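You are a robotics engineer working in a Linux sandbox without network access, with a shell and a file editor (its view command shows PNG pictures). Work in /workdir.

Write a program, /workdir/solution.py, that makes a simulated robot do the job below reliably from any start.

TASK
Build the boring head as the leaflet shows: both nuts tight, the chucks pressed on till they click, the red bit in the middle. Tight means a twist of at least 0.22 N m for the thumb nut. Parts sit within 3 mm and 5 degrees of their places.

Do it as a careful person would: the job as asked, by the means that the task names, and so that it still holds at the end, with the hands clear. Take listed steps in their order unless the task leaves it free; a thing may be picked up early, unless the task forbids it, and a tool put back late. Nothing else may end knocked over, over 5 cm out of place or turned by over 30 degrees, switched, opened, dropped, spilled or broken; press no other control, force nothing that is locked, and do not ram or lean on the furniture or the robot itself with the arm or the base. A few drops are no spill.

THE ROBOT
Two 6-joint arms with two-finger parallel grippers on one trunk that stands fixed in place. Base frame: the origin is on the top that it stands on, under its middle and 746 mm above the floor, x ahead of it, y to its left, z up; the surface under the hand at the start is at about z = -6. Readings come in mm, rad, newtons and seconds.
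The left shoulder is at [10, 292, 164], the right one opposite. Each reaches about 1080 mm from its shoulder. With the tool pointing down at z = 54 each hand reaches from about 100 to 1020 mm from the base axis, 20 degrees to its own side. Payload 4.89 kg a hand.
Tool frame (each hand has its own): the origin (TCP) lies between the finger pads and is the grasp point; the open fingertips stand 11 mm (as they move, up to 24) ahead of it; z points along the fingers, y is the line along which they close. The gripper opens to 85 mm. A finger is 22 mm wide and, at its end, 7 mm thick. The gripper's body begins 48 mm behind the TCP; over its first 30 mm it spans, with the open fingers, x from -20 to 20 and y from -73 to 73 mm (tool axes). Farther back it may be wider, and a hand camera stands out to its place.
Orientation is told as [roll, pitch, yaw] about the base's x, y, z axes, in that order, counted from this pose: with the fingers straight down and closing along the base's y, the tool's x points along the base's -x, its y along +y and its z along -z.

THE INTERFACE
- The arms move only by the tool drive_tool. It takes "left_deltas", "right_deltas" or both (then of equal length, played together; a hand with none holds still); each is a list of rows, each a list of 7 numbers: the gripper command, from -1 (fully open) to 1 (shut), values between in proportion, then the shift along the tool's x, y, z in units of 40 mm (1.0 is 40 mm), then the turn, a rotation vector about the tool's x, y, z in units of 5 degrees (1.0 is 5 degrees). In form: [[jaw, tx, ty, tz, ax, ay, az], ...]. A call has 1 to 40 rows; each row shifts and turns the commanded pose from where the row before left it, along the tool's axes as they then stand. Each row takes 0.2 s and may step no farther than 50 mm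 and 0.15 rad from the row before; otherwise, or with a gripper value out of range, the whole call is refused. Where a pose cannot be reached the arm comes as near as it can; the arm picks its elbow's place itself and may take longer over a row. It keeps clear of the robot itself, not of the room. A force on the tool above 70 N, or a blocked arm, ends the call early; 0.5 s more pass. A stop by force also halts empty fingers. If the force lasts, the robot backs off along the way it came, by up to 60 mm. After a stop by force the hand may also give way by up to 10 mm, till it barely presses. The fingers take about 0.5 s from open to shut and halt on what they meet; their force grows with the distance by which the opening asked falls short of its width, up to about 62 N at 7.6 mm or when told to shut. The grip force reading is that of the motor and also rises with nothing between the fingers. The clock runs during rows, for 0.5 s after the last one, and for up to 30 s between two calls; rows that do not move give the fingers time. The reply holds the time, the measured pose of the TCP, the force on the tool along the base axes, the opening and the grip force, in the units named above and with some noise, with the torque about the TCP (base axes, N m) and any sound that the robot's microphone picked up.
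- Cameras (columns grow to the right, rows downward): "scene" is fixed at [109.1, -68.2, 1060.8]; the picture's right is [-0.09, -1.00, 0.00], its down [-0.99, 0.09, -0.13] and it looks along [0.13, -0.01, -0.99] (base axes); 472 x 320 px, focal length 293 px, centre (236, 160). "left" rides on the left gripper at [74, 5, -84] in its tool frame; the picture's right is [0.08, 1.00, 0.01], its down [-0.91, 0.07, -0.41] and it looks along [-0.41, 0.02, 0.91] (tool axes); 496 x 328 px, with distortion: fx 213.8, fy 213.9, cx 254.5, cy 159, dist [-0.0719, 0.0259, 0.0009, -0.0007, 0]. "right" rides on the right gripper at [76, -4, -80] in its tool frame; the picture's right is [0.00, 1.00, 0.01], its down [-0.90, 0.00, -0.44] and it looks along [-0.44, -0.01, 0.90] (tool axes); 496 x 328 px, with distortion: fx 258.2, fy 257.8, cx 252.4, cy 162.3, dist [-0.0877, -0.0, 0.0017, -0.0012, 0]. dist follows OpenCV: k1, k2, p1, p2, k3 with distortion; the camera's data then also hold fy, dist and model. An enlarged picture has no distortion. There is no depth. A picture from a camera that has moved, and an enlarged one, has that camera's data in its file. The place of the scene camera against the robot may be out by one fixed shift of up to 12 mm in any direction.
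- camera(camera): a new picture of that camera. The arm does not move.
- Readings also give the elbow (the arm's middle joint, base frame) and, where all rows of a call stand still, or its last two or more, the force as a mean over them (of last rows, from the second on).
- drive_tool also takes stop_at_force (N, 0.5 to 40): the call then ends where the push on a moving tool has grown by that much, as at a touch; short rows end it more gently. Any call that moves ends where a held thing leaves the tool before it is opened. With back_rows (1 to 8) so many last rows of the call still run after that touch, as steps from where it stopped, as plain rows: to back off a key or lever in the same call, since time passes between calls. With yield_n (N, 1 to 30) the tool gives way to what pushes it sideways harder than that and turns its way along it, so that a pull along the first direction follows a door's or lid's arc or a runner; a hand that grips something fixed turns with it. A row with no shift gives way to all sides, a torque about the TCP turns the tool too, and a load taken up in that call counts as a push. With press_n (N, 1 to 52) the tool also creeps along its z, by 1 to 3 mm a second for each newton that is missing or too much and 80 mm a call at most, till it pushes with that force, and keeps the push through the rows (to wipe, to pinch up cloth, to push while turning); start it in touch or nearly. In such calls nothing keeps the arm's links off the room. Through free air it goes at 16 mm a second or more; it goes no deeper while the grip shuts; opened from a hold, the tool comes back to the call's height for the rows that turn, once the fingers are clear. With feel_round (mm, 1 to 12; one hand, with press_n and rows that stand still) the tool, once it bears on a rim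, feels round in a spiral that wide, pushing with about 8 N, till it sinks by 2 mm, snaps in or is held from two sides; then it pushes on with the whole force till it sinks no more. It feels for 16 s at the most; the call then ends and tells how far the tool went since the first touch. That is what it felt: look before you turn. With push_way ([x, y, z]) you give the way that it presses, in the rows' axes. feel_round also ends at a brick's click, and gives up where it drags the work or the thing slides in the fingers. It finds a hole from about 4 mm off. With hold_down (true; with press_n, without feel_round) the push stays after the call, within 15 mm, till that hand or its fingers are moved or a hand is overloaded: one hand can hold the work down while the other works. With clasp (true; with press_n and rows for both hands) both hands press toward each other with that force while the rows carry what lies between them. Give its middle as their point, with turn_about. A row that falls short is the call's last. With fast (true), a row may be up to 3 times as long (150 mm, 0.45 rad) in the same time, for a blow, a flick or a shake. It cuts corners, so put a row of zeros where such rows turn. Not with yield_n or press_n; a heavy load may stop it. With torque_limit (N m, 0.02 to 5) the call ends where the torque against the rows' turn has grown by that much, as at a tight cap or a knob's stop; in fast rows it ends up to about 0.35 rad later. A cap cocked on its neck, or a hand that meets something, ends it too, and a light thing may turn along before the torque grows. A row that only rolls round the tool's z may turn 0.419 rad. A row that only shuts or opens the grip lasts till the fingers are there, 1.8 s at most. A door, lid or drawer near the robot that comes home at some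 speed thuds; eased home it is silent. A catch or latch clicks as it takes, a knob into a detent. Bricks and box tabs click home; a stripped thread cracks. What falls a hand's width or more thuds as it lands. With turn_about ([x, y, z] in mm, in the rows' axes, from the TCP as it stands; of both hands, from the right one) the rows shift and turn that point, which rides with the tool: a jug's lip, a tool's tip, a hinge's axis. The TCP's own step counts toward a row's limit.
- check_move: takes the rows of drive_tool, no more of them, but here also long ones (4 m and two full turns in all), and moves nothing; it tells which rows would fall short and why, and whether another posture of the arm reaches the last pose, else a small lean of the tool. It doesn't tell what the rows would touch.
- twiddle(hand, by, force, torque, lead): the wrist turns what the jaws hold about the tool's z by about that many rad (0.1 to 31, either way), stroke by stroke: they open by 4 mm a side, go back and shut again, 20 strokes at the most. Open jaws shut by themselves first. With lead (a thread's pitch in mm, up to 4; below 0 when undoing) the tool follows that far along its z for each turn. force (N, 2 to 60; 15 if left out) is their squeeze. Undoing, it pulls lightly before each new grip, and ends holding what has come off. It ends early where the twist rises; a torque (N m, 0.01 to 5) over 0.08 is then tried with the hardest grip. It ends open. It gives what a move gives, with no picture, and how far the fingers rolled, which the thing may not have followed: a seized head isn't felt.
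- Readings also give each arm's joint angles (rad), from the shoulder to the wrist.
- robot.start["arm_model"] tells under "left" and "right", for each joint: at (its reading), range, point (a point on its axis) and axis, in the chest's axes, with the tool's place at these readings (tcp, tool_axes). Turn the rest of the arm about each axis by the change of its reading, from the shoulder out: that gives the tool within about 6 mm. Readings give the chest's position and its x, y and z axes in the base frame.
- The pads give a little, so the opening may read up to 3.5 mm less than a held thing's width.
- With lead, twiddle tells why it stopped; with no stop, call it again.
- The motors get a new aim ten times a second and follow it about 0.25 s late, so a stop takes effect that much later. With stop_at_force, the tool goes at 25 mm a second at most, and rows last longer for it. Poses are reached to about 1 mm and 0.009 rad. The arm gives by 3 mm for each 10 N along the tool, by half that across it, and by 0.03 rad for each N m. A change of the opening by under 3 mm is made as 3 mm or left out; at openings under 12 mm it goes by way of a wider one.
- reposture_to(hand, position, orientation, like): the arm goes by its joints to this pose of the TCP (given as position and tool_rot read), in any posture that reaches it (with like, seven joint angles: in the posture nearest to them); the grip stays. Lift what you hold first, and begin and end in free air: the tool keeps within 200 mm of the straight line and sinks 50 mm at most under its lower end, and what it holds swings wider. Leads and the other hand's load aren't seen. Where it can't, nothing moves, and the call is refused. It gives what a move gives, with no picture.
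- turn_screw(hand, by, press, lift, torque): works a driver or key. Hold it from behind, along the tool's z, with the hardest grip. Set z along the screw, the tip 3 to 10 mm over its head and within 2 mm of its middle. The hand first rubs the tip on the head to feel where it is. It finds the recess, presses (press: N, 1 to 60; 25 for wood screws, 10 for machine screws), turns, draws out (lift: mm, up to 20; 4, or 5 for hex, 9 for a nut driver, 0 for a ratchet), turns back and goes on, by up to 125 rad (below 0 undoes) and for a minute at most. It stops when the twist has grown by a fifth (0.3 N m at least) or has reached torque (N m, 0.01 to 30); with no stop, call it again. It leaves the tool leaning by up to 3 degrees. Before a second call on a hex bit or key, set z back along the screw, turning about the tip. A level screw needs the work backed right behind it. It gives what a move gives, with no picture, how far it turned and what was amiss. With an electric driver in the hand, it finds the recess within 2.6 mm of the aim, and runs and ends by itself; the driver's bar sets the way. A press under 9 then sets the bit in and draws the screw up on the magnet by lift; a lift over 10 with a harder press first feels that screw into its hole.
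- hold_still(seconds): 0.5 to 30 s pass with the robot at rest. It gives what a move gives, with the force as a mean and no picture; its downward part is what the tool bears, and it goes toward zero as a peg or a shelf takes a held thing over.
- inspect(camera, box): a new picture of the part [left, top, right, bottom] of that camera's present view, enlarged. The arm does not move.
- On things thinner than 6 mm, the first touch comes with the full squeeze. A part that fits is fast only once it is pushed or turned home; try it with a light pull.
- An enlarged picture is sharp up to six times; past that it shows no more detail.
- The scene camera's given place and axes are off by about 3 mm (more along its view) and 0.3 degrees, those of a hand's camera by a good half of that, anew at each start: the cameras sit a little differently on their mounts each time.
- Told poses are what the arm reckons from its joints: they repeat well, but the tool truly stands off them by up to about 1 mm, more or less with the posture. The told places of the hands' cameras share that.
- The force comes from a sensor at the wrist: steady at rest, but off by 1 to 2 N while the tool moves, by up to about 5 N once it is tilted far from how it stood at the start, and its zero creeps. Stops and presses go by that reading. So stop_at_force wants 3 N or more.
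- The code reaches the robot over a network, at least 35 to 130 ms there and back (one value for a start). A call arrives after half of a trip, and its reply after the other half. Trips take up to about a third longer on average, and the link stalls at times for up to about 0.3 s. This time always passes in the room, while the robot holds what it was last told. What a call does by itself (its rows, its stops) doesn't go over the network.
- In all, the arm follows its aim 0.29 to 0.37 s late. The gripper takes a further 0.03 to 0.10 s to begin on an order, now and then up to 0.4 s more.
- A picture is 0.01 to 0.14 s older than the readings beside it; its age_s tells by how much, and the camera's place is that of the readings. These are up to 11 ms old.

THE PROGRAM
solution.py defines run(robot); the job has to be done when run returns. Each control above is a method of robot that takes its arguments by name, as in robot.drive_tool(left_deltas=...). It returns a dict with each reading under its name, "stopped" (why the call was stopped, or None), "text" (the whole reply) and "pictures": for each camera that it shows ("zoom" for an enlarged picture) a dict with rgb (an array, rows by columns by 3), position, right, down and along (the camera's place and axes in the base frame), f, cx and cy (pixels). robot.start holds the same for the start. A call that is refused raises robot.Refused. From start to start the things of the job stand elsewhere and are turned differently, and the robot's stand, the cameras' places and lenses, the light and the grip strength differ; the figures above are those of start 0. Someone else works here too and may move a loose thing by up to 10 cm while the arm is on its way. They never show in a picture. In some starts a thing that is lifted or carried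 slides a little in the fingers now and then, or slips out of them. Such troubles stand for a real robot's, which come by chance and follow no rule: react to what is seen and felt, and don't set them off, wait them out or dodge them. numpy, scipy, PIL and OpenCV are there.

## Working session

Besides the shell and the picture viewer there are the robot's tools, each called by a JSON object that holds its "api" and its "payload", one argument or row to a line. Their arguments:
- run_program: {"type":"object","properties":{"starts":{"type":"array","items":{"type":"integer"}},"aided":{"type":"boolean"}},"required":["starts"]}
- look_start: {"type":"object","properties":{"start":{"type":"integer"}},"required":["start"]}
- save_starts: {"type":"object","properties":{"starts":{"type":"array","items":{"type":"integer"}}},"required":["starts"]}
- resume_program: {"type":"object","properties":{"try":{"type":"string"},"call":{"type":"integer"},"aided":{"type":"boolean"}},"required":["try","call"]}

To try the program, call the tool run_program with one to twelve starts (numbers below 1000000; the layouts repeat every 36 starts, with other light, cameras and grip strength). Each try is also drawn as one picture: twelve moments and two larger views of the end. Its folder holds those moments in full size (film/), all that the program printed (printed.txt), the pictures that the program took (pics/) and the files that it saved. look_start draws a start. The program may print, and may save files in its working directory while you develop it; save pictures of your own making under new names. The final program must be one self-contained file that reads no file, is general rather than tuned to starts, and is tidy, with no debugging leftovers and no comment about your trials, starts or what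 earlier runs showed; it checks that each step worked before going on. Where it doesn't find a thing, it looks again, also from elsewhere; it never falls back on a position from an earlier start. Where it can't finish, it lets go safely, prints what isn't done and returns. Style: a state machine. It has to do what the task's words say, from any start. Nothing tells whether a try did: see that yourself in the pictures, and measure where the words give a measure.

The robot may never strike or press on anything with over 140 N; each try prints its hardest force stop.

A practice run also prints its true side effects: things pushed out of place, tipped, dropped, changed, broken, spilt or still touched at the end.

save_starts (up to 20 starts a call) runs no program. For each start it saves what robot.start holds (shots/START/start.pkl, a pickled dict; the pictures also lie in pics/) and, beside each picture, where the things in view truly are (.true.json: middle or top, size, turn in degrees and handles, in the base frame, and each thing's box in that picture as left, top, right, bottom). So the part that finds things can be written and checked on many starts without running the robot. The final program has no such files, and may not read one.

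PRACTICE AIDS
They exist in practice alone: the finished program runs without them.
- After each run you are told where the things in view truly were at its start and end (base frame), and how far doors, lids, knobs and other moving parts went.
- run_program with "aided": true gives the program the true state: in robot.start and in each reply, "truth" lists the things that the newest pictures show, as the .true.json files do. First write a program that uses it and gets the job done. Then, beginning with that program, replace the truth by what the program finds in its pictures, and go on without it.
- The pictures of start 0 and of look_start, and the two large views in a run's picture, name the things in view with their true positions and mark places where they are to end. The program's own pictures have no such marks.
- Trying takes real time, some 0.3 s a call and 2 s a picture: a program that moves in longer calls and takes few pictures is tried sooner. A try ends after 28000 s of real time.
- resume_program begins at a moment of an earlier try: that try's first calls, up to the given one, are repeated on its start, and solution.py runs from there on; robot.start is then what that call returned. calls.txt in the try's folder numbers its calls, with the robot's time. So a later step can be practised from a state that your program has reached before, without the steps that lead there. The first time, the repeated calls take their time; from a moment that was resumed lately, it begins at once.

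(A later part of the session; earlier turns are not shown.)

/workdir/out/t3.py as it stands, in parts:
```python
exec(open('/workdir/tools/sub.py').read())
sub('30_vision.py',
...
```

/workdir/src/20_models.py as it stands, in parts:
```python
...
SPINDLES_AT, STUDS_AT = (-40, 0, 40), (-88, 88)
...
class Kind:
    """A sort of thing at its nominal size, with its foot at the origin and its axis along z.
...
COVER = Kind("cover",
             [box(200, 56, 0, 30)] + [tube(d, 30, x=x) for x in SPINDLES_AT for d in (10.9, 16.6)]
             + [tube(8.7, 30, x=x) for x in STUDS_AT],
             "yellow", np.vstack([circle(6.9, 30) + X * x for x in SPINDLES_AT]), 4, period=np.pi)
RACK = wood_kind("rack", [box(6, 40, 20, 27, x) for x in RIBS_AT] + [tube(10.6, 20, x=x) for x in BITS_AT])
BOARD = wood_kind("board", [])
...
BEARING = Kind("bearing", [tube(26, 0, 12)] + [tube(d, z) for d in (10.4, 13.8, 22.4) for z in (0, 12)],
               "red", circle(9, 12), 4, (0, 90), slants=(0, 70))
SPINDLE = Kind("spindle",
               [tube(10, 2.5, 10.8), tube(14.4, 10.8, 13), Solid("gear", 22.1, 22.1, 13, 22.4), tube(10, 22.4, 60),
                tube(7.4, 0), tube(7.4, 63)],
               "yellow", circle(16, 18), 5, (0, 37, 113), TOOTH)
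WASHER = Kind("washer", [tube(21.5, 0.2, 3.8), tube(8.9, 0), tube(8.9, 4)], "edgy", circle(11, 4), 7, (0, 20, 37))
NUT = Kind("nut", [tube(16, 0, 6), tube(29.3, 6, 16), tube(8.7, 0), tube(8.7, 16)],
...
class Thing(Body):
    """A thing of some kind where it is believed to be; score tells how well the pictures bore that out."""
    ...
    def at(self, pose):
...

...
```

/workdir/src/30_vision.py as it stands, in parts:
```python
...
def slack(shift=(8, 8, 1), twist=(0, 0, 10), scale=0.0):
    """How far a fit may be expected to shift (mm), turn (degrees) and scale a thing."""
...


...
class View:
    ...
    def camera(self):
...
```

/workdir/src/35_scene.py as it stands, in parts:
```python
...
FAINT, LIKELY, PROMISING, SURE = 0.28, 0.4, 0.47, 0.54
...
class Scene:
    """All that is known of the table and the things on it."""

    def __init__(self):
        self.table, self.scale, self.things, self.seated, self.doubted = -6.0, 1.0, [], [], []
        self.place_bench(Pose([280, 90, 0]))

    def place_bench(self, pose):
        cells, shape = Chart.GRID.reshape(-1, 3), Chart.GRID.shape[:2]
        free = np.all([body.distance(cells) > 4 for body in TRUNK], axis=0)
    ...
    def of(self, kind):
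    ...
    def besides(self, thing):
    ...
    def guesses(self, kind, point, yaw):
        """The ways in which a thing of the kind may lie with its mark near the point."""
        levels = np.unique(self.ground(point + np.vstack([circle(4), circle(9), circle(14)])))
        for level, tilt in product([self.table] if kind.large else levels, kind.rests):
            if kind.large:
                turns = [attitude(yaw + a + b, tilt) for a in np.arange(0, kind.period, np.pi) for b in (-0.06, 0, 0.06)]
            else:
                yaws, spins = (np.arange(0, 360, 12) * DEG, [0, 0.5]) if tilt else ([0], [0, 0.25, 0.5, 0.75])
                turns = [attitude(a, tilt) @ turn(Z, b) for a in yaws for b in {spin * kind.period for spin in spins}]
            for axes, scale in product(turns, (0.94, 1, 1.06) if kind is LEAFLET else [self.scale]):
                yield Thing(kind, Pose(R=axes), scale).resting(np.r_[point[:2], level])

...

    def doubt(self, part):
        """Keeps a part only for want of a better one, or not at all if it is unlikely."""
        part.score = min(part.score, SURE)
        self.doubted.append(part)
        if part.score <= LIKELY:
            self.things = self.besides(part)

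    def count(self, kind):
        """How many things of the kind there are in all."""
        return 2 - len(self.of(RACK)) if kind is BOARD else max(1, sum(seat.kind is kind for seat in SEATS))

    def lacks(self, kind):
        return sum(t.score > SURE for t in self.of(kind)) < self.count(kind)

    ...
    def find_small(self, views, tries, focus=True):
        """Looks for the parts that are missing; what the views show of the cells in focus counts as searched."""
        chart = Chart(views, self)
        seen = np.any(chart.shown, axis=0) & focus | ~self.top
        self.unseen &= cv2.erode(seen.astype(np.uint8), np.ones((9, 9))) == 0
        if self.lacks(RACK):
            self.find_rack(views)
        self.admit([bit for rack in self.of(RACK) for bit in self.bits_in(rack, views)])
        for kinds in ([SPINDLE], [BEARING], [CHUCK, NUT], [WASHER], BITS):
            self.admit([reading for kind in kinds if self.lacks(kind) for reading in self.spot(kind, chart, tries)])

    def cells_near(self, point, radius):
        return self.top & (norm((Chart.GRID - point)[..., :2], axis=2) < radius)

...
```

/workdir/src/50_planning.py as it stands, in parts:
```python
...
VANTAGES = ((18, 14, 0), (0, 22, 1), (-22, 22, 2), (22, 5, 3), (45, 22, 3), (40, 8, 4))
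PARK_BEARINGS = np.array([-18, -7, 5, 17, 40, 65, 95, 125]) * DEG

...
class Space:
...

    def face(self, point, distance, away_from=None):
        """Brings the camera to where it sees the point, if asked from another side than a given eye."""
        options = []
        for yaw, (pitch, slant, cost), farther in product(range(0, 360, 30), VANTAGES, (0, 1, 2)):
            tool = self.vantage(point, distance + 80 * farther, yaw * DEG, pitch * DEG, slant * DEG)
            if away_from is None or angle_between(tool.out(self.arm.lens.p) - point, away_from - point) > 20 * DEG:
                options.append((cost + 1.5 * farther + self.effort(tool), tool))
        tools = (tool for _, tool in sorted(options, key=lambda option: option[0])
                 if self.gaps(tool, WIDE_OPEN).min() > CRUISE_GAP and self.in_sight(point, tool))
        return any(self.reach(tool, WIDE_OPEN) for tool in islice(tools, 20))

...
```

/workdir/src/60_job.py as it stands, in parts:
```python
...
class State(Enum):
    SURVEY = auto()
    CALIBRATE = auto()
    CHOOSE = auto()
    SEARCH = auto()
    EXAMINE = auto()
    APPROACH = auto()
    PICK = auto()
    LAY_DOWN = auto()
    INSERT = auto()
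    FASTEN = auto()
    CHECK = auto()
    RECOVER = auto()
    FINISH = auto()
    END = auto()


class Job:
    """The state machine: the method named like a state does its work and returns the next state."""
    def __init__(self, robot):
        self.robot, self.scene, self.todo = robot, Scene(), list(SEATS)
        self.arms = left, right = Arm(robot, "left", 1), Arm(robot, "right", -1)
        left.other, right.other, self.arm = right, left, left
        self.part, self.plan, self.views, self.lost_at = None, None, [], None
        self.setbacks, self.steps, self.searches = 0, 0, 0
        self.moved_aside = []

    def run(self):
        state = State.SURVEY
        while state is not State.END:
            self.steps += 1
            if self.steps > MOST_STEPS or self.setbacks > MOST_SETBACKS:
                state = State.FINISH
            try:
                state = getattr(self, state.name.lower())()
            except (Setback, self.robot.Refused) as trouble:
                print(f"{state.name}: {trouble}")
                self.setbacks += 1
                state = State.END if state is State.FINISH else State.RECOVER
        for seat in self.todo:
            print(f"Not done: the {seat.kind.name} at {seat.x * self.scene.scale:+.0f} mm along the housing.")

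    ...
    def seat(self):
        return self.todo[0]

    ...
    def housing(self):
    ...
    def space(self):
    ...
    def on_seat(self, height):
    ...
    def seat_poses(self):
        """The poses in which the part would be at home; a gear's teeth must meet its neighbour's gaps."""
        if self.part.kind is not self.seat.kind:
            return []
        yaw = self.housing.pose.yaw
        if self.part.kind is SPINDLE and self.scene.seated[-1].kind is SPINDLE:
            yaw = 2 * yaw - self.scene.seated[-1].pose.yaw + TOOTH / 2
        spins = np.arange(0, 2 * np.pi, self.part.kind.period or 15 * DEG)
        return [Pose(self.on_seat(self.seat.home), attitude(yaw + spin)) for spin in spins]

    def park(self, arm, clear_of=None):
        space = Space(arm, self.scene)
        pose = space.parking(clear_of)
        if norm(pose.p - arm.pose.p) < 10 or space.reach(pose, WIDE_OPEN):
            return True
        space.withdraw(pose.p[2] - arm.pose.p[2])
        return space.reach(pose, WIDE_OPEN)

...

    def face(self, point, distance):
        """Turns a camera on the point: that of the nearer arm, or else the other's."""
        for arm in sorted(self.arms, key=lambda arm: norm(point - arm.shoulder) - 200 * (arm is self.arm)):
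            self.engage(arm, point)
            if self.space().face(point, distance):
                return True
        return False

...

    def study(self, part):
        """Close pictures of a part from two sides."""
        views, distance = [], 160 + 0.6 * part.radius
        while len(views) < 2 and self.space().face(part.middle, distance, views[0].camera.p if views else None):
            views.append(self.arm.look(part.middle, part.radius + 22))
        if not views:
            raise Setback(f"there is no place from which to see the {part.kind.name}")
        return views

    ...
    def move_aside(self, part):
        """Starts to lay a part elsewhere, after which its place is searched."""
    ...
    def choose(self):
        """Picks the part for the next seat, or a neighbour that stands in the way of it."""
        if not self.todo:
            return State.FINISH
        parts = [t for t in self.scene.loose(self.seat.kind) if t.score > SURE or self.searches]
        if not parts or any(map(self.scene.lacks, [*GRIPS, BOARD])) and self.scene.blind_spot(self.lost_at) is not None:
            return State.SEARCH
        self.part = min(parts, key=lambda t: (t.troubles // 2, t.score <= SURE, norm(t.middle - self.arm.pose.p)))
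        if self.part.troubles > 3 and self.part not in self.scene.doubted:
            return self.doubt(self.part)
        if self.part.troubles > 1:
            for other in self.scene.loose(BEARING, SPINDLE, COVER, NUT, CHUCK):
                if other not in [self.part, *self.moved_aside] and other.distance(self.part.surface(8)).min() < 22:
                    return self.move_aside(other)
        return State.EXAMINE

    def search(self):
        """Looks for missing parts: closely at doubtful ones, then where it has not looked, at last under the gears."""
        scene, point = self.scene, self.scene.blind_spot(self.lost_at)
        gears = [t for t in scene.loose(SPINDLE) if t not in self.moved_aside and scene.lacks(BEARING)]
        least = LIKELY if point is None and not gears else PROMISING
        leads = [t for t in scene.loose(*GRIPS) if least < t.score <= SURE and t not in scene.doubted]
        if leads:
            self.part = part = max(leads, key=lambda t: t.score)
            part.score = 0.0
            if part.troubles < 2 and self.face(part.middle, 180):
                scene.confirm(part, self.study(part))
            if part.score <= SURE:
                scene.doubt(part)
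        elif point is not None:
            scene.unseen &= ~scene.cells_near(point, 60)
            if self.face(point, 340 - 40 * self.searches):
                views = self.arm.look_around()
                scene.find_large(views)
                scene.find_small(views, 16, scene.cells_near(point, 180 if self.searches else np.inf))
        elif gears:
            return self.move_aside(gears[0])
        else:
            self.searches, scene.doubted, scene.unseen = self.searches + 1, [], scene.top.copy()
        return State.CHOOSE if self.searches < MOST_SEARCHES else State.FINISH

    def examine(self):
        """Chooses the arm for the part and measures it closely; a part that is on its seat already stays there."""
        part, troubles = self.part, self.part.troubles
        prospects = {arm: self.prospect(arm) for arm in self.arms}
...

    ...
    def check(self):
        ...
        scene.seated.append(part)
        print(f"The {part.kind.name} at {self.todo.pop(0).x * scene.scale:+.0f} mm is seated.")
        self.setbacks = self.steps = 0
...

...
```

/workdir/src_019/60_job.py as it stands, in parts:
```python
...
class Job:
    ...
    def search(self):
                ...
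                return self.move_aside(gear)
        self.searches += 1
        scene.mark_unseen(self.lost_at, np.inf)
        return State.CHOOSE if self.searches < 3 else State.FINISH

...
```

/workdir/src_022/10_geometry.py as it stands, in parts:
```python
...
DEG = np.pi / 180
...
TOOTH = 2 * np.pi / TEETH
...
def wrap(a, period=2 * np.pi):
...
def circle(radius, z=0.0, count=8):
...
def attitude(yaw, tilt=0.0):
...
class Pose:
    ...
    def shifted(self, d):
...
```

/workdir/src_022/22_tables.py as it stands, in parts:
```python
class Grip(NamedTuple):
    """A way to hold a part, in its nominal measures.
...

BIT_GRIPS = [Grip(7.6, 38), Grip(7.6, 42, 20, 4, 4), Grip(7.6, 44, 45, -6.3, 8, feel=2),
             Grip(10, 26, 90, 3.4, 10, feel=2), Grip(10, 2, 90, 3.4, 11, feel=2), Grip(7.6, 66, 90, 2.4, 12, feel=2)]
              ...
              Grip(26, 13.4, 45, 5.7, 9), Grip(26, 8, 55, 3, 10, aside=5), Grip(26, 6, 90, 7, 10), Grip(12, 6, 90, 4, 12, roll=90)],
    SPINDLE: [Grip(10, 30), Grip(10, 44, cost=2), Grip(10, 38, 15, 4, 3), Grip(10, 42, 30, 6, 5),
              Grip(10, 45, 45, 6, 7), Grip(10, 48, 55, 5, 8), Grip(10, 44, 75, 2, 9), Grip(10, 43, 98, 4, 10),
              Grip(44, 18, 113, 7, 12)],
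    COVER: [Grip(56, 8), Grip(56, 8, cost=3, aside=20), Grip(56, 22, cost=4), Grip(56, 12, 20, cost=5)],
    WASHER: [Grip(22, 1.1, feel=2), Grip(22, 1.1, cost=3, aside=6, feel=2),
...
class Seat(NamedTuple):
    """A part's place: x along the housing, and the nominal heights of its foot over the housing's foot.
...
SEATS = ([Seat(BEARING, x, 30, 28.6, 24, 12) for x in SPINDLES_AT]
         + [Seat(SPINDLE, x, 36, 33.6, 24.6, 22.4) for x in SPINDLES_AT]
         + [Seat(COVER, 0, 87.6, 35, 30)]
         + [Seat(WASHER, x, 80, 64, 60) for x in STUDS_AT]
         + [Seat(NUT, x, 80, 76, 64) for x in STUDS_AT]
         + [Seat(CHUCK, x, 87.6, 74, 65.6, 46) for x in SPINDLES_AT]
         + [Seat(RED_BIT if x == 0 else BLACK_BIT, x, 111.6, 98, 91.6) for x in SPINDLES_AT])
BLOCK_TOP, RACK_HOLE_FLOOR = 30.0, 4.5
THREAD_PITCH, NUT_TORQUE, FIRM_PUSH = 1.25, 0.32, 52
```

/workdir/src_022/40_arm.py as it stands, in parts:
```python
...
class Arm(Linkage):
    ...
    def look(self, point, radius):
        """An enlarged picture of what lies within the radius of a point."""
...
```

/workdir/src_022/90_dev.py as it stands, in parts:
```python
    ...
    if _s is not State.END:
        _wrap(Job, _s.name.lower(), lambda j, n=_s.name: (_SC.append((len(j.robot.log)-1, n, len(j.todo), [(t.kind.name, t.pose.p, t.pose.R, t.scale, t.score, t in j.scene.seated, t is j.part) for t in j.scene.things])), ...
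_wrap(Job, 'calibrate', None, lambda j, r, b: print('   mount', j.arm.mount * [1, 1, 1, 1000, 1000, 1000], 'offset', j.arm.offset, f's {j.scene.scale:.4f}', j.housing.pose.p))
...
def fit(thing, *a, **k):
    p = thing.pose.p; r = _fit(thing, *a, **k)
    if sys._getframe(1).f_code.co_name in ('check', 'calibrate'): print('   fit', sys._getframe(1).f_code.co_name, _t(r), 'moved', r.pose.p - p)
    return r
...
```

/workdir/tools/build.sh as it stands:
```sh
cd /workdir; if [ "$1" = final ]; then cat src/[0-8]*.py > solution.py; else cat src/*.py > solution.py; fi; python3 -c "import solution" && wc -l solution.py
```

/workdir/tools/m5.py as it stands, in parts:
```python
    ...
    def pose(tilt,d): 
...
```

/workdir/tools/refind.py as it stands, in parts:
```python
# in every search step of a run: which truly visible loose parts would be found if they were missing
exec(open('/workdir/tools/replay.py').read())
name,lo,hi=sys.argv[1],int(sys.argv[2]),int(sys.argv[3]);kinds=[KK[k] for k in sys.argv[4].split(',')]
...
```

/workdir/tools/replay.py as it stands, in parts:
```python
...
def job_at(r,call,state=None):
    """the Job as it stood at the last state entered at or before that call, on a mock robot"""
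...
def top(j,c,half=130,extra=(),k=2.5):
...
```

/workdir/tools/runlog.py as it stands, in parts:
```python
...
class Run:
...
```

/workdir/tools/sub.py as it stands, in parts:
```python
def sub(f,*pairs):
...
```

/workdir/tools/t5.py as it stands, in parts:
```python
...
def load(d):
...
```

```bash
cd /workdir && export OMP_NUM_THREADS=1 OPENBLAS_NUM_THREADS=1 && cat src/25_robot.py; cat > /tmp/ts.py <<'EOF'
import glob,re,numpy as np
R={}
for f in sorted(glob.glob('/workdir/runs/02[0-3]*/printed.txt')):
    t=open(f).read()
    for m in re.finditer(r'>FASTEN (\w) (\w+)\n((?:  .*\n)*)',t):
        v=re.findall(r'touch ([+-]\S+)',m[3])
        if v: R.setdefault(m[2],[]).append([float(x) for x in v]+[f[14:25]+m[1]])
for k,v in R.items():
    a=np.array([x[0] for x in v]);print(k,len(a),np.percentile(a,[0,2,10,50,90,98,100]).round(2),[x for x in v if len(x)>2])
EOF
python3 /tmp/ts.py; sed -n 96,120p runs/023_start18/printed.txt | cut -c1-150
```

```text
# ---------------------------------------------------------------- the robot's shape

UPPER_ARM, FOREARM, WRIST_ASIDE, WRIST_LINK, TOOL_LENGTH = 425.0, 392.0, 133.9, 100.0, 242.0
JOINT_LOW = np.array([-2.85, -1.55, 0.25, -1.05, 0.3, -2.95])
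JOINT_HIGH = np.array([2.85, 1.85, 2.74, 4.65, 2.8, 2.95])
WIDE_OPEN = 85.0
TRUNK = [Body(Pose(), [tube(114, -12, 20), tube(100, 20, 80), box(180, 66, 76, 130, -21, -5)]),
         Body(Pose([10, 0, 120], turn(Y, -20 * DEG)), [box(60, 44, 0, 700)]),
         *(Body(Pose([60, y, 0]), [tube(150, -12, 20), tube(130, 20, 100), tube(124, 100, 240)]) for y in (-420, 420))]
FOOT_PLATES = [Body(Pose([60, y, 0]), [box(200, 200, -12, 0)]) for y in (-420, 420)]


def fingertip(opening):
    """How far the fingertips stand ahead of the TCP."""
    return float(np.interp(opening, [0, 10, 25, 40, 55, 70, 85], [23.8, 24, 23.8, 22.3, 19.9, 16, 10.7]))


def finger_solids(opening):
    """The fingers in the tool's frame: the four solids of their ends first, then links and palm."""
    tip, inner, outer = fingertip(opening), opening / 2, 63 + opening / 8.5
    pieces = [(22, inner, inner + 7, tip - 6, tip), (22, inner, inner + 13, tip - 38, tip - 6),
              (38, inner + 2, inner + 34, tip - 62, tip - 38), (40, inner + 2, outer, -85, tip - 62)]
    return [box(width, y1 - y0, z0, z1, 0, side * (y0 + y1) / 2)
            for width, y0, y1, z0, z1 in pieces for side in (-1, 1)] + [box(40, 80, -85, -48)]


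def link_body(start, end, radius):
    return Body(Pose(start, swing(Z, end - start)), [tube(2 * radius, 0, round(norm(end - start)))])


class Linkage:
    """The kinematics of the arm on one side: 1 is left, -1 is right."""

    def __init__(self, side):
        self.side, self.shoulder = side, np.array([60.0, 420.0 * side, 164.0])

    def plane(self, q1):
        """The level directions along the arm and toward the side on which its wrist sits."""
        c, s = np.cos(q1), np.sin(q1)
        return np.array([c, -self.side * s, 0]), np.array([-s, -self.side * c, 0])

    def chain(self, q):
        ahead, aside = self.plane(q[0])
        upper, fore, link = (ahead * np.sin(a) + Z * np.cos(a) for a in np.cumsum([q[1], q[2], np.pi / 2 - q[3]]))
        elbow = self.shoulder + UPPER_ARM * upper
        return aside, elbow, elbow + FOREARM * fore, link

    def tool_at(self, q):
        aside, _, wrist, link = self.chain(q)
        z = self.side * cross(link, aside) * np.sin(q[4]) + aside * np.cos(q[4])
        x = turn(z, -self.side * q[5]) @ -link
        return Pose(wrist + WRIST_ASIDE * aside + WRIST_LINK * link + TOOL_LENGTH * z, np.c_[x, cross(z, x), z])

    def links(self, q):
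        """Start, end and radius of each link, from the shoulder out."""
        aside, elbow, wrist, link = self.chain(q)
        second = wrist + WRIST_ASIDE * aside
        return [(self.shoulder, self.shoulder + 212 * aside, 64), (self.shoulder + 138 * aside, elbow + 138 * aside, 58),
                (elbow - 50 * aside, elbow + 212 * aside, 64), (elbow, wrist, 48),
                (wrist - 60 * aside, second, 42), (second - 60 * link, second + WRIST_LINK * link, 42)]

    def joints(self, pose, leeway=0.0):
        """The joint angles for a pose of the tool, or None where it is out of reach."""
        d = pose.p - TOOL_LENGTH * pose.z - self.shoulder
        if norm(d[:2]) < WRIST_ASIDE + 40:
            return None
        q1 = wrap(-self.side * heading(d) - np.arcsin(WRIST_ASIDE / norm(d[:2])))
        ahead, aside = self.plane(q1)
        link = self.side * unit(cross(aside, pose.z))
        out, up = (d - WRIST_LINK * link) @ ahead, (d - WRIST_LINK * link)[2]
        q3 = np.arccos(np.clip((out ** 2 + up ** 2 - UPPER_ARM ** 2 - FOREARM ** 2) / (2 * UPPER_ARM * FOREARM), -1, 1))
        q2 = np.arctan2(out, up) - np.arctan2(FOREARM * np.sin(q3), UPPER_ARM + FOREARM * np.cos(q3))
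        q4 = q2 + q3 + np.arctan2(link[2], link @ ahead)
        q6 = -self.side * np.arctan2(link @ pose.R[:, 1], -link @ pose.R[:, 0])
        q = np.array([q1, q2, q3, q4, angle_between(pose.z, aside), q6])
        return q if np.all((JOINT_LOW - leeway < q) & (q < JOINT_HIGH + leeway)) else None


bearing 127 [-0.66 -0.5  -0.37 -0.17  0.03  0.11  0.14] []
spindle 118 [0.78 0.83 0.95 1.25 1.45 1.69 1.94] [[1.15, 1.55, 1.25, '020_start1/r'], [1.45, 1.35, 1.25, '020_start1/r'], [1.15, 1.25, 1.15, '020_start1/l'], [1.29, 0.99, '020_start12r'], [1.19, 1.29, 1.29, '020_start12l'], [1.29, 1.29, 1.59, '020_start12l'], [0.88, 0.78, '020_start15l'], [1.08, 1.08, '020_start15l'], [1.08, 0.78, '020_start15l'], [0.94, 1.04, '020_start16l'], [1.04, 0.94, '020_start16l'], [0.94, 0.94, '020_start16l'], [1.45, 1.15, '020_start19r'], [1.35, 1.15, '020_start19r'], [1.05, 1.15, '020_start19r'], [1.25, 1.15, '020_start5/r'], [1.35, 1.15, '020_start5/r'], [1.25, 1.35, 1.35, '020_start5/l'], [1.23, 1.53, 1.53, '020_start8/r'], [1.23, 1.33, 1.13, '020_start8/l'], [1.33, 1.13, '020_start8/l'], [1.2, 1.0, '021_start10l'], [1.1, 1.3, 1.2, '021_start10l'], [1.3, 1.2, 1.3, '021_start10l'], [0.84, 0.84, '021_start11l'], [1.34, 1.04, '021_start11l'], [0.94, 1.04, '021_start11l'], [1.14, 0.64, '021_start13r'], [1.04, 1.24, 1.04, '021_start13l'], [1.14, 1.04, '021_start13l'], [0.94, 1.24, 1.14, '021_start14r'], [1.34, 1.14, '021_start14l'], [1.14, 1.14, '021_start14l'], [1.15, 1.45, 1.45, '021_start15r'], [1.15, 1.45, 1.25, '021_start15r'], [1.25, 1.05, '021_start15r'], [1.25, 1.15, '021_start16l'], [1.25, 1.05, '021_start16l'], [0.95, 1.05, '021_start16l'], [1.43, 1.43, 1.13, '021_start17l'], [1.33, 1.43, 1.43, '021_start17r'], [1.13, 1.23, 1.43, '021_start17l'], [1.22, 1.42, 1.32, '021_start2/l'],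 [1.42, 1.22, 1.22, '021_start2/l'], [1.32, 1.02, '021_start2/l'], [1.35, 1.25, 1.25, '021_start3/l'], [1.25, 1.35, 1.25, '021_start3/l'], [1.25, 1.35, 1.25, '021_start3/l'], [1.26, 1.16, '021_start6/r'], [1.26, 1.46, 1.26, '021_start6/l'], [1.36, 1.26, 1.36, '021_start6/l'], [1.27, 1.57, 1.47, '021_start7/l'], [1.27, 1.37, 1.57, '021_start7/l'], [1.37, 1.37, 1.37, '021_start7/l'], [1.25, 1.35, 1.35, '022_start11l'], [1.45, 1.15, '022_start11l'], [1.25, 1.35, 1.25, '022_start11l'], [0.9, 1.1, '022_start13r'], [0.8, 0.9, '022_start13l'], [1.0, 0.8, '022_start13l'], [1.16, 1.36, 1.36, '022_start15r'], [1.36, 1.46, 1.36, '022_start15r'], [1.26, 1.26, 1.56, '022_start15r'], [1.17, 1.27, 1.27, '022_start16l'], [1.27, 1.27, 1.27, '022_start16l'], [1.37, 1.47, 1.37, '022_start16l'], [1.26, 1.46, 1.56, '022_start17l'], [1.26, 1.46, 1.46, '022_start17r'], [1.46, 1.46, 1.46, '022_start17l'], [1.1, 1.1, '022_start36l'], [1.2, 1.2, 1.2, '022_start36r'], [1.1, 1.0, '022_start36r'], [1.44, 1.44, 1.44, '022_start40l'], [1.34, 1.14, '022_start40l'], [1.44, 1.24, 1.54, '022_start40l'], [1.25, 1.15, '022_start45l'], [1.05, 1.15, '022_start45l'], [1.25, 1.35, 0.95, '022_start45l'], [1.16, 1.16, '022_start48l'], [1.06, 1.16, '022_start48l'], [1.06, 1.26, 1.26, '022_start48l'], [1.02, 1.02, '022_start55r'], [0.82, 1.02, '022_start55r'], [1.02, 0.92, '022_start55r'], [1.25, 1.15, '022_start7/l'], [1.45, 1.25, 1.25, '022_start7/l'], [1.45, 1.35, 1.45, '022_start7/l'], [1.9, 1.4, 1.5, '023_start37r'], [1.6, 1.5, 1.5, '023_start37r'], [1.6, 1.7, 1.6, '023_start37l'], [0.98, 0.88, '023_start38l'], [0.98, 0.98, '023_start38l'], [1.31, 1.21, 1.01, '023_start39l'], [1.11, 1.31, 1.21, '023_start39r'], [1.21, 1.21, 1.11, '023_start39r'], [1.35, 1.35, 1.45, '023_start41r'], [1.35, 1.15, '023_start41r'],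 [1.45, 1.35, 1.15, '023_start41r'], [1.03, 1.43, 1.03, '023_start42l'], [1.33, 1.13, '023_start42l'], [1.13, 1.13, '023_start42r'], [1.22, 1.12, '023_start44l'], [1.12, 1.12, '023_start44l'], [1.02, 1.12, '023_start44l'], [1.74, 1.44, 1.34, '023_start46l'], [1.44, 1.54, 1.54, '023_start46l'], [1.94, 1.64, 1.84, '023_start46l'], [1.24, 1.44, 1.54, '023_start46r'], [1.53, 1.33, 1.43, '023_start50r'], [1.13, 1.53, 1.63, '023_start50l'], [1.43, 1.43, 1.43, '023_start50l'], [1.17, 1.37, 1.47, '023_start51l'], [1.47, 1.27, 1.17, '023_start51l'], [1.17, 1.17, '023_start51l'], [0.94, 1.04, '023_start52l'], [0.94, 1.24, 0.94, '023_start52l'], [1.04, 1.14, '023_start52l']]
chuck 29 [-0.45 -0.44 -0.27 -0.12  0.14  0.34  0.38] []
   plans 16 0.4s 1.2 (26, 5, 0, 0) o41 True
   PLAN 1 (26, 5, 0, 0) o41 lean0 skew0
455s #297 >PICK l bearing
  #298 dr stop_5 p[471.1 202.4  22.4] F[0 0 0] o41.2  
462s #302 >INSERT l bearing
  #306 dr stop_7 p[271.2   5.7  51.7] F[0 0 1] o26.5 TOUCH 
  #307 dr press22 p[271.1   5.2  48.3] F[ 0 -1 22] o26.5  
   foot-home bearing [-0.1 -0.5  1. ]
475s #309 >FASTEN l bearing
  #313 dr stop_4 p[271.4   5.2  55.2] F[0 0 1] o0.0 TOUCH 
  #315 dr press52 p[271.6   4.8  54.2] F[ 0  1 53] o0.0  
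   touch -0.26
488s #317 >CHECK l bearing
   fit check bearing 0.80 [271.4   5.3  24.6] t0 y-45 moved [ 0.1 -0.3  0.1]
The bearing at +0 mm is seated.
   checked TRUE[ 0.7 -0.6 -0.5] t0
490s #320 >SEARCH l bearing
490s #320 >EXAMINE l spindle
   plans 96 4.2s 11.2 (10, 30, 0, 0) o24 False
   plans 96 4.7s 11.5 (10, 30, 0, 0) o24 False
   confirm spindle 0.74 [461.3   6.4  26.7] t0 y6 moved [ 0.6  0.3 -0.7] TRUE[ 0.7  0.6 -0.7] t0
504s #326 >APPROACH l spindle
   plans 96 4.5s 11.1 (10, 30, 0, 0) o24 False
   confirm spindle 0.75 [461.2   6.5  26.5] t0 y7 moved [-0.1  0.1 -0.1] TRUE[ 0.8  0.5 -0.5] t0
   plans 96 4.1s 11.1 (10, 30, 0, 0) o24 False
```

```bash
cd /workdir && export OMP_NUM_THREADS=1 OPENBLAS_NUM_THREADS=1 && cp -r src src_023 && cat > /tmp/e.py <<'EOF'
exec(open('/workdir/tools/sub.py').read())
sub('20_models.py','''WASHER = Kind("washer"''','''MOUNTED = Kind("spindle in its bearing", BEARING.solids[:1] + SPINDLE.solids[2:], "yellow", SPINDLE.mark, 5, (0, 55, 113), TOOTH)
BEARING_WALL = Kind("bearing's wall", BEARING.solids[:1], "edgy", circle(13), 0)
GEARED = SPINDLE, MOUNTED
WASHER = Kind("washer"''')
sub('22_tables.py',
('    SPINDLE: [Grip(10, 30)','    COVER: ['),'''    SPINDLE: SPINDLE_GRIPS,
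    MOUNTED: SPINDLE_GRIPS,
''',
'BIT_GRIPS = [Grip(7.6, 38)','''SPINDLE_GRIPS = [Grip(10, 30), Grip(10, 44, cost=2), Grip(10, 38, 15, 4, 3), Grip(10, 42, 30, 6, 5), Grip(10, 45, 45, 6, 7),
                 Grip(10, 48, 55, 5, 8), Grip(10, 44, 75, 2, 9), Grip(10, 43, 98, 4, 10), Grip(44, 18, 113, 7, 12)]
BIT_GRIPS = [Grip(7.6, 38)''',
'24.6, 22.4) for x in SPINDLES_AT]','24.6, 23.6) for x in SPINDLES_AT[::-1]]',
'BLOCK_TOP, RACK','MOUNTED_SEAT = Seat(MOUNTED, 0, 30.6, 29.2, 24.6, 23.6)\nBLOCK_TOP, RACK')
sub('35_scene.py',
'''    """All that is known of the table and the things on it."""''','''    """All that is known of the table and the things on it, and the seats that are still to be filled."""''',
'''        self.table, self.scale, self.things, self.seated, self.doubted = -6.0, 1.0, [], [], []
''','''        self.table, self.scale, self.todo = -6.0, 1.0, list(SEATS)
        self.things, self.seated, self.doubted = [], [], []
''',
('        return 2 - len(self.of(RACK))','    def lacks('),'''        if kind.large:
            return 2 - len(self.of(RACK)) if kind is BOARD else 1
        return sum(item.kind is kind for item in self.todo + self.seated)

''',
'for kinds in ([SPINDLE], [BEARING],','for kinds in (GEARED, [BEARING],',
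'''    def cells_near(''','''    def find_bearing_on(self, spindle, views):
        """Where the views show a bearing on a spindle's journal, takes the two for one part with one seat."""
        others = self.besides(spindle)
        seen = fit(spindle.at(spindle.pose), views, slack((2, 2, 1)), (4, 3, 2), others)
        wall = fit(Thing(BEARING_WALL, seen.pose, self.scale), views, slack((0.5, 0.5, 1)), (3, 2), others + [seen])
        if seen.score > LIKELY and wall.score > LIKELY:
            mounted = Thing(MOUNTED, spindle.pose, self.scale)
            mounted.score, self.things = spindle.score, others + [mounted]
            last = [seat for seat in self.todo if seat.kind is BEARING][-1]
            self.todo = [MOUNTED_SEAT._replace(x=seat.x) if seat is last else seat
                         for seat in self.todo if (seat.kind, seat.x) != (SPINDLE, last.x)]

    def cells_near(''')
sub('50_planning.py',
'PARK_BEARINGS = np','LOW_VANTAGES = ((-40, 22, 0), (-28, 34, 1), (-30, 24, 3))\nPARK_BEARINGS = np',
'def face(self, point, distance, away_from=None):','def face(self, point, distance, vantages=VANTAGES, away_from=None):',
'product(range(0, 360, 30), VANTAGES, (0, 1, 2))','product(range(0, 360, 30), vantages, (0, 1, 2))')
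sub('60_job.py',
'    EXAMINE = auto()\n','    PEER = auto()\n    EXAMINE = auto()\n',
'self.robot, self.scene, self.todo = robot, Scene(), list(SEATS)','self.robot, self.scene = robot, Scene()',
'        self.moved_aside = []\n','        self.moved_aside, self.peered_under = [], []\n',
'for seat in self.todo:','for seat in self.scene.todo:','return self.todo[0]','return self.scene.todo[0]','if not self.todo:','if not self.scene.todo:','self.todo.pop(0)','scene.todo.pop(0)',
('        yaw = self.housing.pose.yaw\n','    def park('),'''        home, yaw = self.on_seat(self.seat.home), self.housing.pose.yaw
        for gear in self.scene.seated:
            if self.part.kind in GEARED and gear.kind in GEARED and norm(gear.pose.p - home) < 60:
                yaw = 2 * self.housing.pose.yaw - gear.pose.yaw + TOOTH / 2
        return [Pose(home, attitude(yaw + spin)) for spin in np.arange(0, 2 * np.pi, self.part.kind.period or 15 * DEG)]

''',
'def face(self, point, distance):','def face(self, point, distance, vantages=VANTAGES):',
'if self.space().face(point, distance):','if self.space().face(point, distance, vantages):',
('    def study(','        if not views:'),'''    def study(self, part, vantages=VANTAGES):
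        """Close pictures of a part from two sides."""
        views, eye = [], None
        while len(views) < 2 and self.space().face(part.middle, 160 + 0.6 * part.radius, vantages, eye):
            views.append(self.arm.look(part.middle, part.radius + 22))
            eye = views[0].camera.p
''',
('    def doubt(','    # -----'),'''    def doubt(self, part):
        """Starts a search around a part that is gone or may have been misread."""
        self.scene.doubt(part)
        self.scene.unseen |= self.scene.cells_near(part.middle, 160)
        self.lost_at = part.middle
        return State.SEARCH

''',
'''                    return self.move_aside(other)
''','''                    self.moved_aside.append(other)
                    self.part = other
                    break
''',
'if t not in self.moved_aside and scene.lacks(BEARING)]','if t not in self.peered_under and scene.lacks(BEARING)]',
'''            return self.move_aside(gears[0])
''','''            self.part = gears[0]
            return State.PEER
''',
'''    def examine(self):''','''    def peer(self):
        """Looks under a gear from low down, since a missing bearing may sit on the spindle already."""
        self.peered_under.append(self.part)
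        if self.face(self.part.middle, 180, LOW_VANTAGES):
            self.scene.find_bearing_on(self.part, self.study(self.part, LOW_VANTAGES))
        return State.CHOOSE

    def examine(self):''',
'''            self.searches, scene.doubted, scene.unseen = self.searches + 1, [], scene.top.copy()
''','''            self.searches += 1
            self.peered_under, scene.doubted, scene.unseen = [], [], scene.top.copy()
''')
sub('90_dev.py','len(j.todo)','len(j.scene.todo)',"in ('check', 'calibrate')","in ('check', 'calibrate', 'find_bearing_on')")
s=open('/workdir/tools/replay.py').read().replace('j.todo=','sc.todo=');open('/workdir/tools/replay.py','w').write(s)
EOF
python3 /tmp/e.py && cat > tools/mkres.py <<'EOF'
# mkres.py RUN CALL : writes exp/res.py, which carries the job on from that call with the scene as it then stood
exec(open('/workdir/tools/replay.py').read())
r=Run(sys.argv[1]);j=job_at(r,int(sys.argv[2]));sc=j.scene
d=dict(th=[(t.kind.name,t.pose.p.tolist(),t.pose.R.tolist(),float(t.scale),float(t.score),sc.seated.index(t) if t in sc.seated else -1) for t in sc.things],todo=len(sc.todo),table=float(sc.table),scale=sc.scale,arms=[(a.mount.tolist(),a.offset.tolist()) for a in r.arms.values()])
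open('/workdir/exp/res.py','w').write(f'''

_D = {d!r}
STOP_AT = {int(sys.argv[3]) if len(sys.argv)>3 else 0}
def _survey(j):
    KK = {{k.name: k for k in list(globals().values()) if isinstance(k, Kind)}}; sc = j.scene; S = []
    for k, p, R, s, q, i in _D['th']:
        t = Thing(KK[k], Pose(np.array(p), np.array(R)), s); t.score = q; sc.things.append(t)
        if i >= 0: S.append((i, t))
    sc.seated = [t for i, t in sorted(S)]; sc.table, sc.scale, sc.todo = _D['table'], _D['scale'], SEATS[len(SEATS) - _D['todo']:]
    sc.place_bench(Pose(j.housing.pose.p, attitude(wrap(j.housing.pose.yaw - np.pi / 2, np.pi)))); sc.unseen[:] = False; j.lost_at = j.housing.middle
    for a, (m, o) in zip(j.arms, _D['arms']):
        a.mount, a.offset, a.calibrated = np.array(m), np.array(o), True; a.pose = a.pose.shifted(a.offset)
    return State.CHOOSE
Job.survey = _survey
_choose = Job.choose
Job.choose = lambda j: State.FINISH if len(j.scene.todo) <= STOP_AT else _choose(j)
''')
EOF
python3 tools/mkres.py 023_start18 320 10 && sh tools/exp.sh res && sed -n 318,323p runs/023_start18/calls.txt | cut -c1-100
```

```text
318 488.6 s drive_tool
319 490.0 s drive_tool
320 490.1 s inspect
321 499.3 s check_move
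322 501.6 s drive_tool
323 501.7 s inspect
```

{"api": "resume_program", "payload": {
  "try": "023_start18",
  "call": 319,
  "aided": true
}}

```text
start 18: the program ran to its end; ended at 711 s after 156 calls; force stops 0; side effects: none; picture: runs/024_start18/film.png
truly, at the start (base frame, mm): ball bearing middle [462.0, 96.0, 0.0], turned -21.0 degrees; geared spindle middle [462.0, 96.0, 27.0], turned 114.0 degrees; ball bearing middle [220.0, 78.0, 0.0], turned 101.0 degrees; geared spindle middle [462.0, 7.0, 26.0], turned 40.0 degrees; ball bearing middle [471.0, 203.0, 0.0], turned 66.0 degrees; geared spindle middle [239.0, 182.0, 26.0], turned 154.0 degrees; black dowel bit middle [251.0, -278.0, 34.0], turned -104.0 degrees; red dowel bit middle [231.0, -358.0, 34.0], turned -104.0 degrees; black dowel bit middle [241.0, -318.0, 34.0], turned -104.0 degrees; gear cover middle [369.0, -53.0, 9.0], turned -108.0 degrees; quick chuck middle [444.0, -131.0, 4.0], turned -176.0 degrees; quick chuck middle [459.0, -71.0, 4.0], turned 93.0 degrees; quick chuck middle [76.0, -146.0, 4.0], turned -120.0 degrees; thumb nut middle [185.0, 335.0, 2.0], turned -151.0 degrees; thumb nut middle [416.0, -208.0, 2.0], turned 107.0 degrees; head leaflet middle [613.0, -5.0, 118.0], turned -104.0 degrees
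truly, at the end (base frame, mm): geared spindle middle [282.0, 45.0, 51.0], turned 109.0 degrees; ball bearing middle [261.0, -35.0, 24.0], turned 55.0 degrees; geared spindle middle [261.0, -35.0, 51.0], turned 20.0 degrees; ball bearing middle [272.0, 5.0, 24.0], turned 21.0 degrees; geared spindle middle [272.0, 5.0, 51.0], turned 120.0 degrees; black dowel bit middle [251.0, -278.0, 34.0], turned -104.0 degrees; red dowel bit middle [231.0, -358.0, 34.0], turned -104.0 degrees; black dowel bit middle [241.0, -318.0, 34.0], turned -104.0 degrees; gear cover middle [272.0, 5.0, 40.0], turned -104.0 degrees; thick washer middle [275.0, -184.0, 23.0], turned -104.0 degrees; thick washer middle [264.0, -228.0, 23.0], turned -104.0 degrees; quick chuck middle [444.0, -131.0, 4.0], turned -176.0 degrees; quick chuck middle [459.0, -71.0, 4.0], turned 93.0 degrees; quick chuck middle [76.0, -146.0, 4.0], turned -120.0 degrees; thumb nut middle [185.0, 335.0, 2.0], turned -151.0 degrees; thumb nut middle [416.0, -208.0, 2.0], turned 107.0 degrees
```

```bash
cd /workdir && export OMP_NUM_THREADS=1 OPENBLAS_NUM_THREADS=1 && grep -v 'plans\|^$' runs/024_start18/printed.txt | cut -c1-150 | head -50; python3 - <<'EOF'
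import pickle,cv2,numpy as np
L=pickle.load(open('/workdir/runs/024_start18/log.pkl','rb'))
ims=[cv2.resize(cv2.imdecode(e[2]['pictures']['zoom']['rgb'],1)[:,:,::-1],(400,265)) for e in L if e[0]=='inspect'][:6]
cv2.imwrite('/tmp/a.png',np.vstack([np.hstack(ims[0::2]),np.hstack(ims[1::2])]))
EOF
```

```text
490s #2 >SEARCH l 
490s #2 >PEER l spindle
   fit find_bearing_on spindle 0.64 [461.3   6.6  26.5] t0 y7 moved [ 0.6  0.5 -0.9]
   fit find_bearing_on bearing's wall 0.20 [461.    6.4   0.7] t0 y7 moved [-0.2 -0.1  0.4]
498s #10 >SEARCH l spindle
498s #10 >PEER l spindle
   fit find_bearing_on spindle 0.67 [238.5 181.6  25.7] t0 y8 moved [ 0.1 -0.8 -0.1]
   fit find_bearing_on bearing's wall 0.17 [238.5 181.3   0.6] t0 y8 moved [ 0.  -0.3  1. ]
505s #18 >SEARCH l spindle
505s #18 >PEER l spindle
   fit find_bearing_on spindle 0.62 [461.7  96.1  27.4] t0 y13 moved [-0.2  0.1  0.3]
   fit find_bearing_on bearing's wall 0.68 [461.7  96.2   0.5] t0 y13 moved [-0.1  0.1 -0.7]
513s #26 >EXAMINE l spindle in its bearing
   confirm spindle in its bearing 0.69 [461.8  95.8  26.1] t0 y13 moved [-0.  -0.2 -1. ] 
519s #32 >APPROACH l spindle in its bearing
   confirm spindle in its bearing 0.71 [461.8  95.8  26.1] t0 y13 moved [-0.1  0.   0. ] 
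   PLAN 1 (10, 30, 0, 0) o24 lean0 skew0
527s #37 >PICK l spindle in its bearing
  #38 dr stop_5 p[460.9  95.3  49.5] F[1 0 0] o23.9  
534s #42 >INSERT l spindle in its bearing
  #46 dr stop_7 p[281.1  44.8  74.3] F[ 1  0 -2] o10.1 TOUCH 
   foot-home spindle in its bearing [-0.8 -0.  -0.6]
544s #48 >FASTEN l spindle in its bearing
  #52 dr stop_4 p[282.2  44.9  66.7] F[0 0 1] o23.9 TOUCH 
  #54 dr press52 p[281.8  44.8  67. ] F[-1  1 52] o10.1  
   touch -0.01
560s #56 >CHECK l spindle in its bearing
   fit check spindle in its bearing 0.76 [282.   45.4  52.5] t0 y8 moved [ 0.5 -0.1  1.1]
The spindle in its bearing at +41 mm is seated.
   checked 
562s #59 >EXAMINE l spindle
   confirm spindle 0.75 [239.1 181.7  26.2] t0 y7 moved [ 0.7 -0.8  0.4] TRUE[-0.1  0.3 -0.2] t0
568s #65 >APPROACH l spindle
   confirm spindle 0.77 [239.  181.7  26.2] t0 y7 moved [-0. -0. -0.] TRUE[-0.   0.3 -0.2] t0
   PLAN 1 (10, 30, 0, 0) o24 lean0 skew0
575s #70 >PICK l spindle
  #71 dr stop_5 p[239.4 181.6  48.9] F[1 0 0] o23.9  
583s #75 >INSERT l spindle
  #79 dr stop_7 p[271.5   4.4  75. ] F[0 0 0] o10.1 TOUCH 
   foot-home spindle [ 0.1 -1.1  0.9]
594s #81 >FASTEN l spindle
  #85 dr stop_4 p[271.    6.1  66.7] F[0 0 2] o23.9 TOUCH 
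  #87 dr press52 p[271.2   5.9  66.9] F[ 0  3 55] o10.1  
   touch -0.11
610s #89 >CHECK l spindle
   fit check spindle 0.76 [271.3   5.4  52.8] t0 y-27 moved [ 0.  -0.3  1.5]
The spindle at +0 mm is seated.
   checked TRUE[ 0.7 -0.6 -0.3] t0
612s #92 >EXAMINE l spindle
   confirm spindle 0.71 [461.5   6.2  26.3] t0 y6 moved [ 0.9  0.1 -1.1] TRUE[ 0.5  0.8 -0.3] t0
```

View /tmp/a.png

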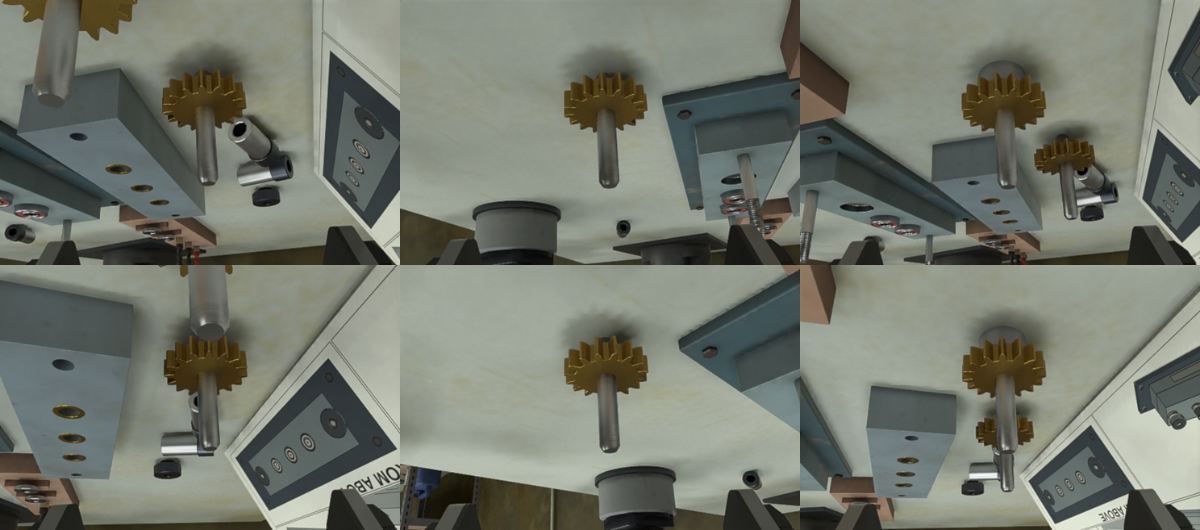

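```bash
cd /workdir && sh tools/build.sh && tail -3 solution.py | cut -c1-100 && cp -r src src_025
```

```text
1863 solution.py
        traceback.print_exc(file=sys.stdout)
    print(f'END sim {rec.t:.0f}s real {time.time()-t0:.0f}s cpu {time.process_time():.0f}s')
    pickle.dump(rec.log, open('log.pkl', 'wb')); pickle.dump(_SC, open('scenes.pkl', 'wb')); print('
```

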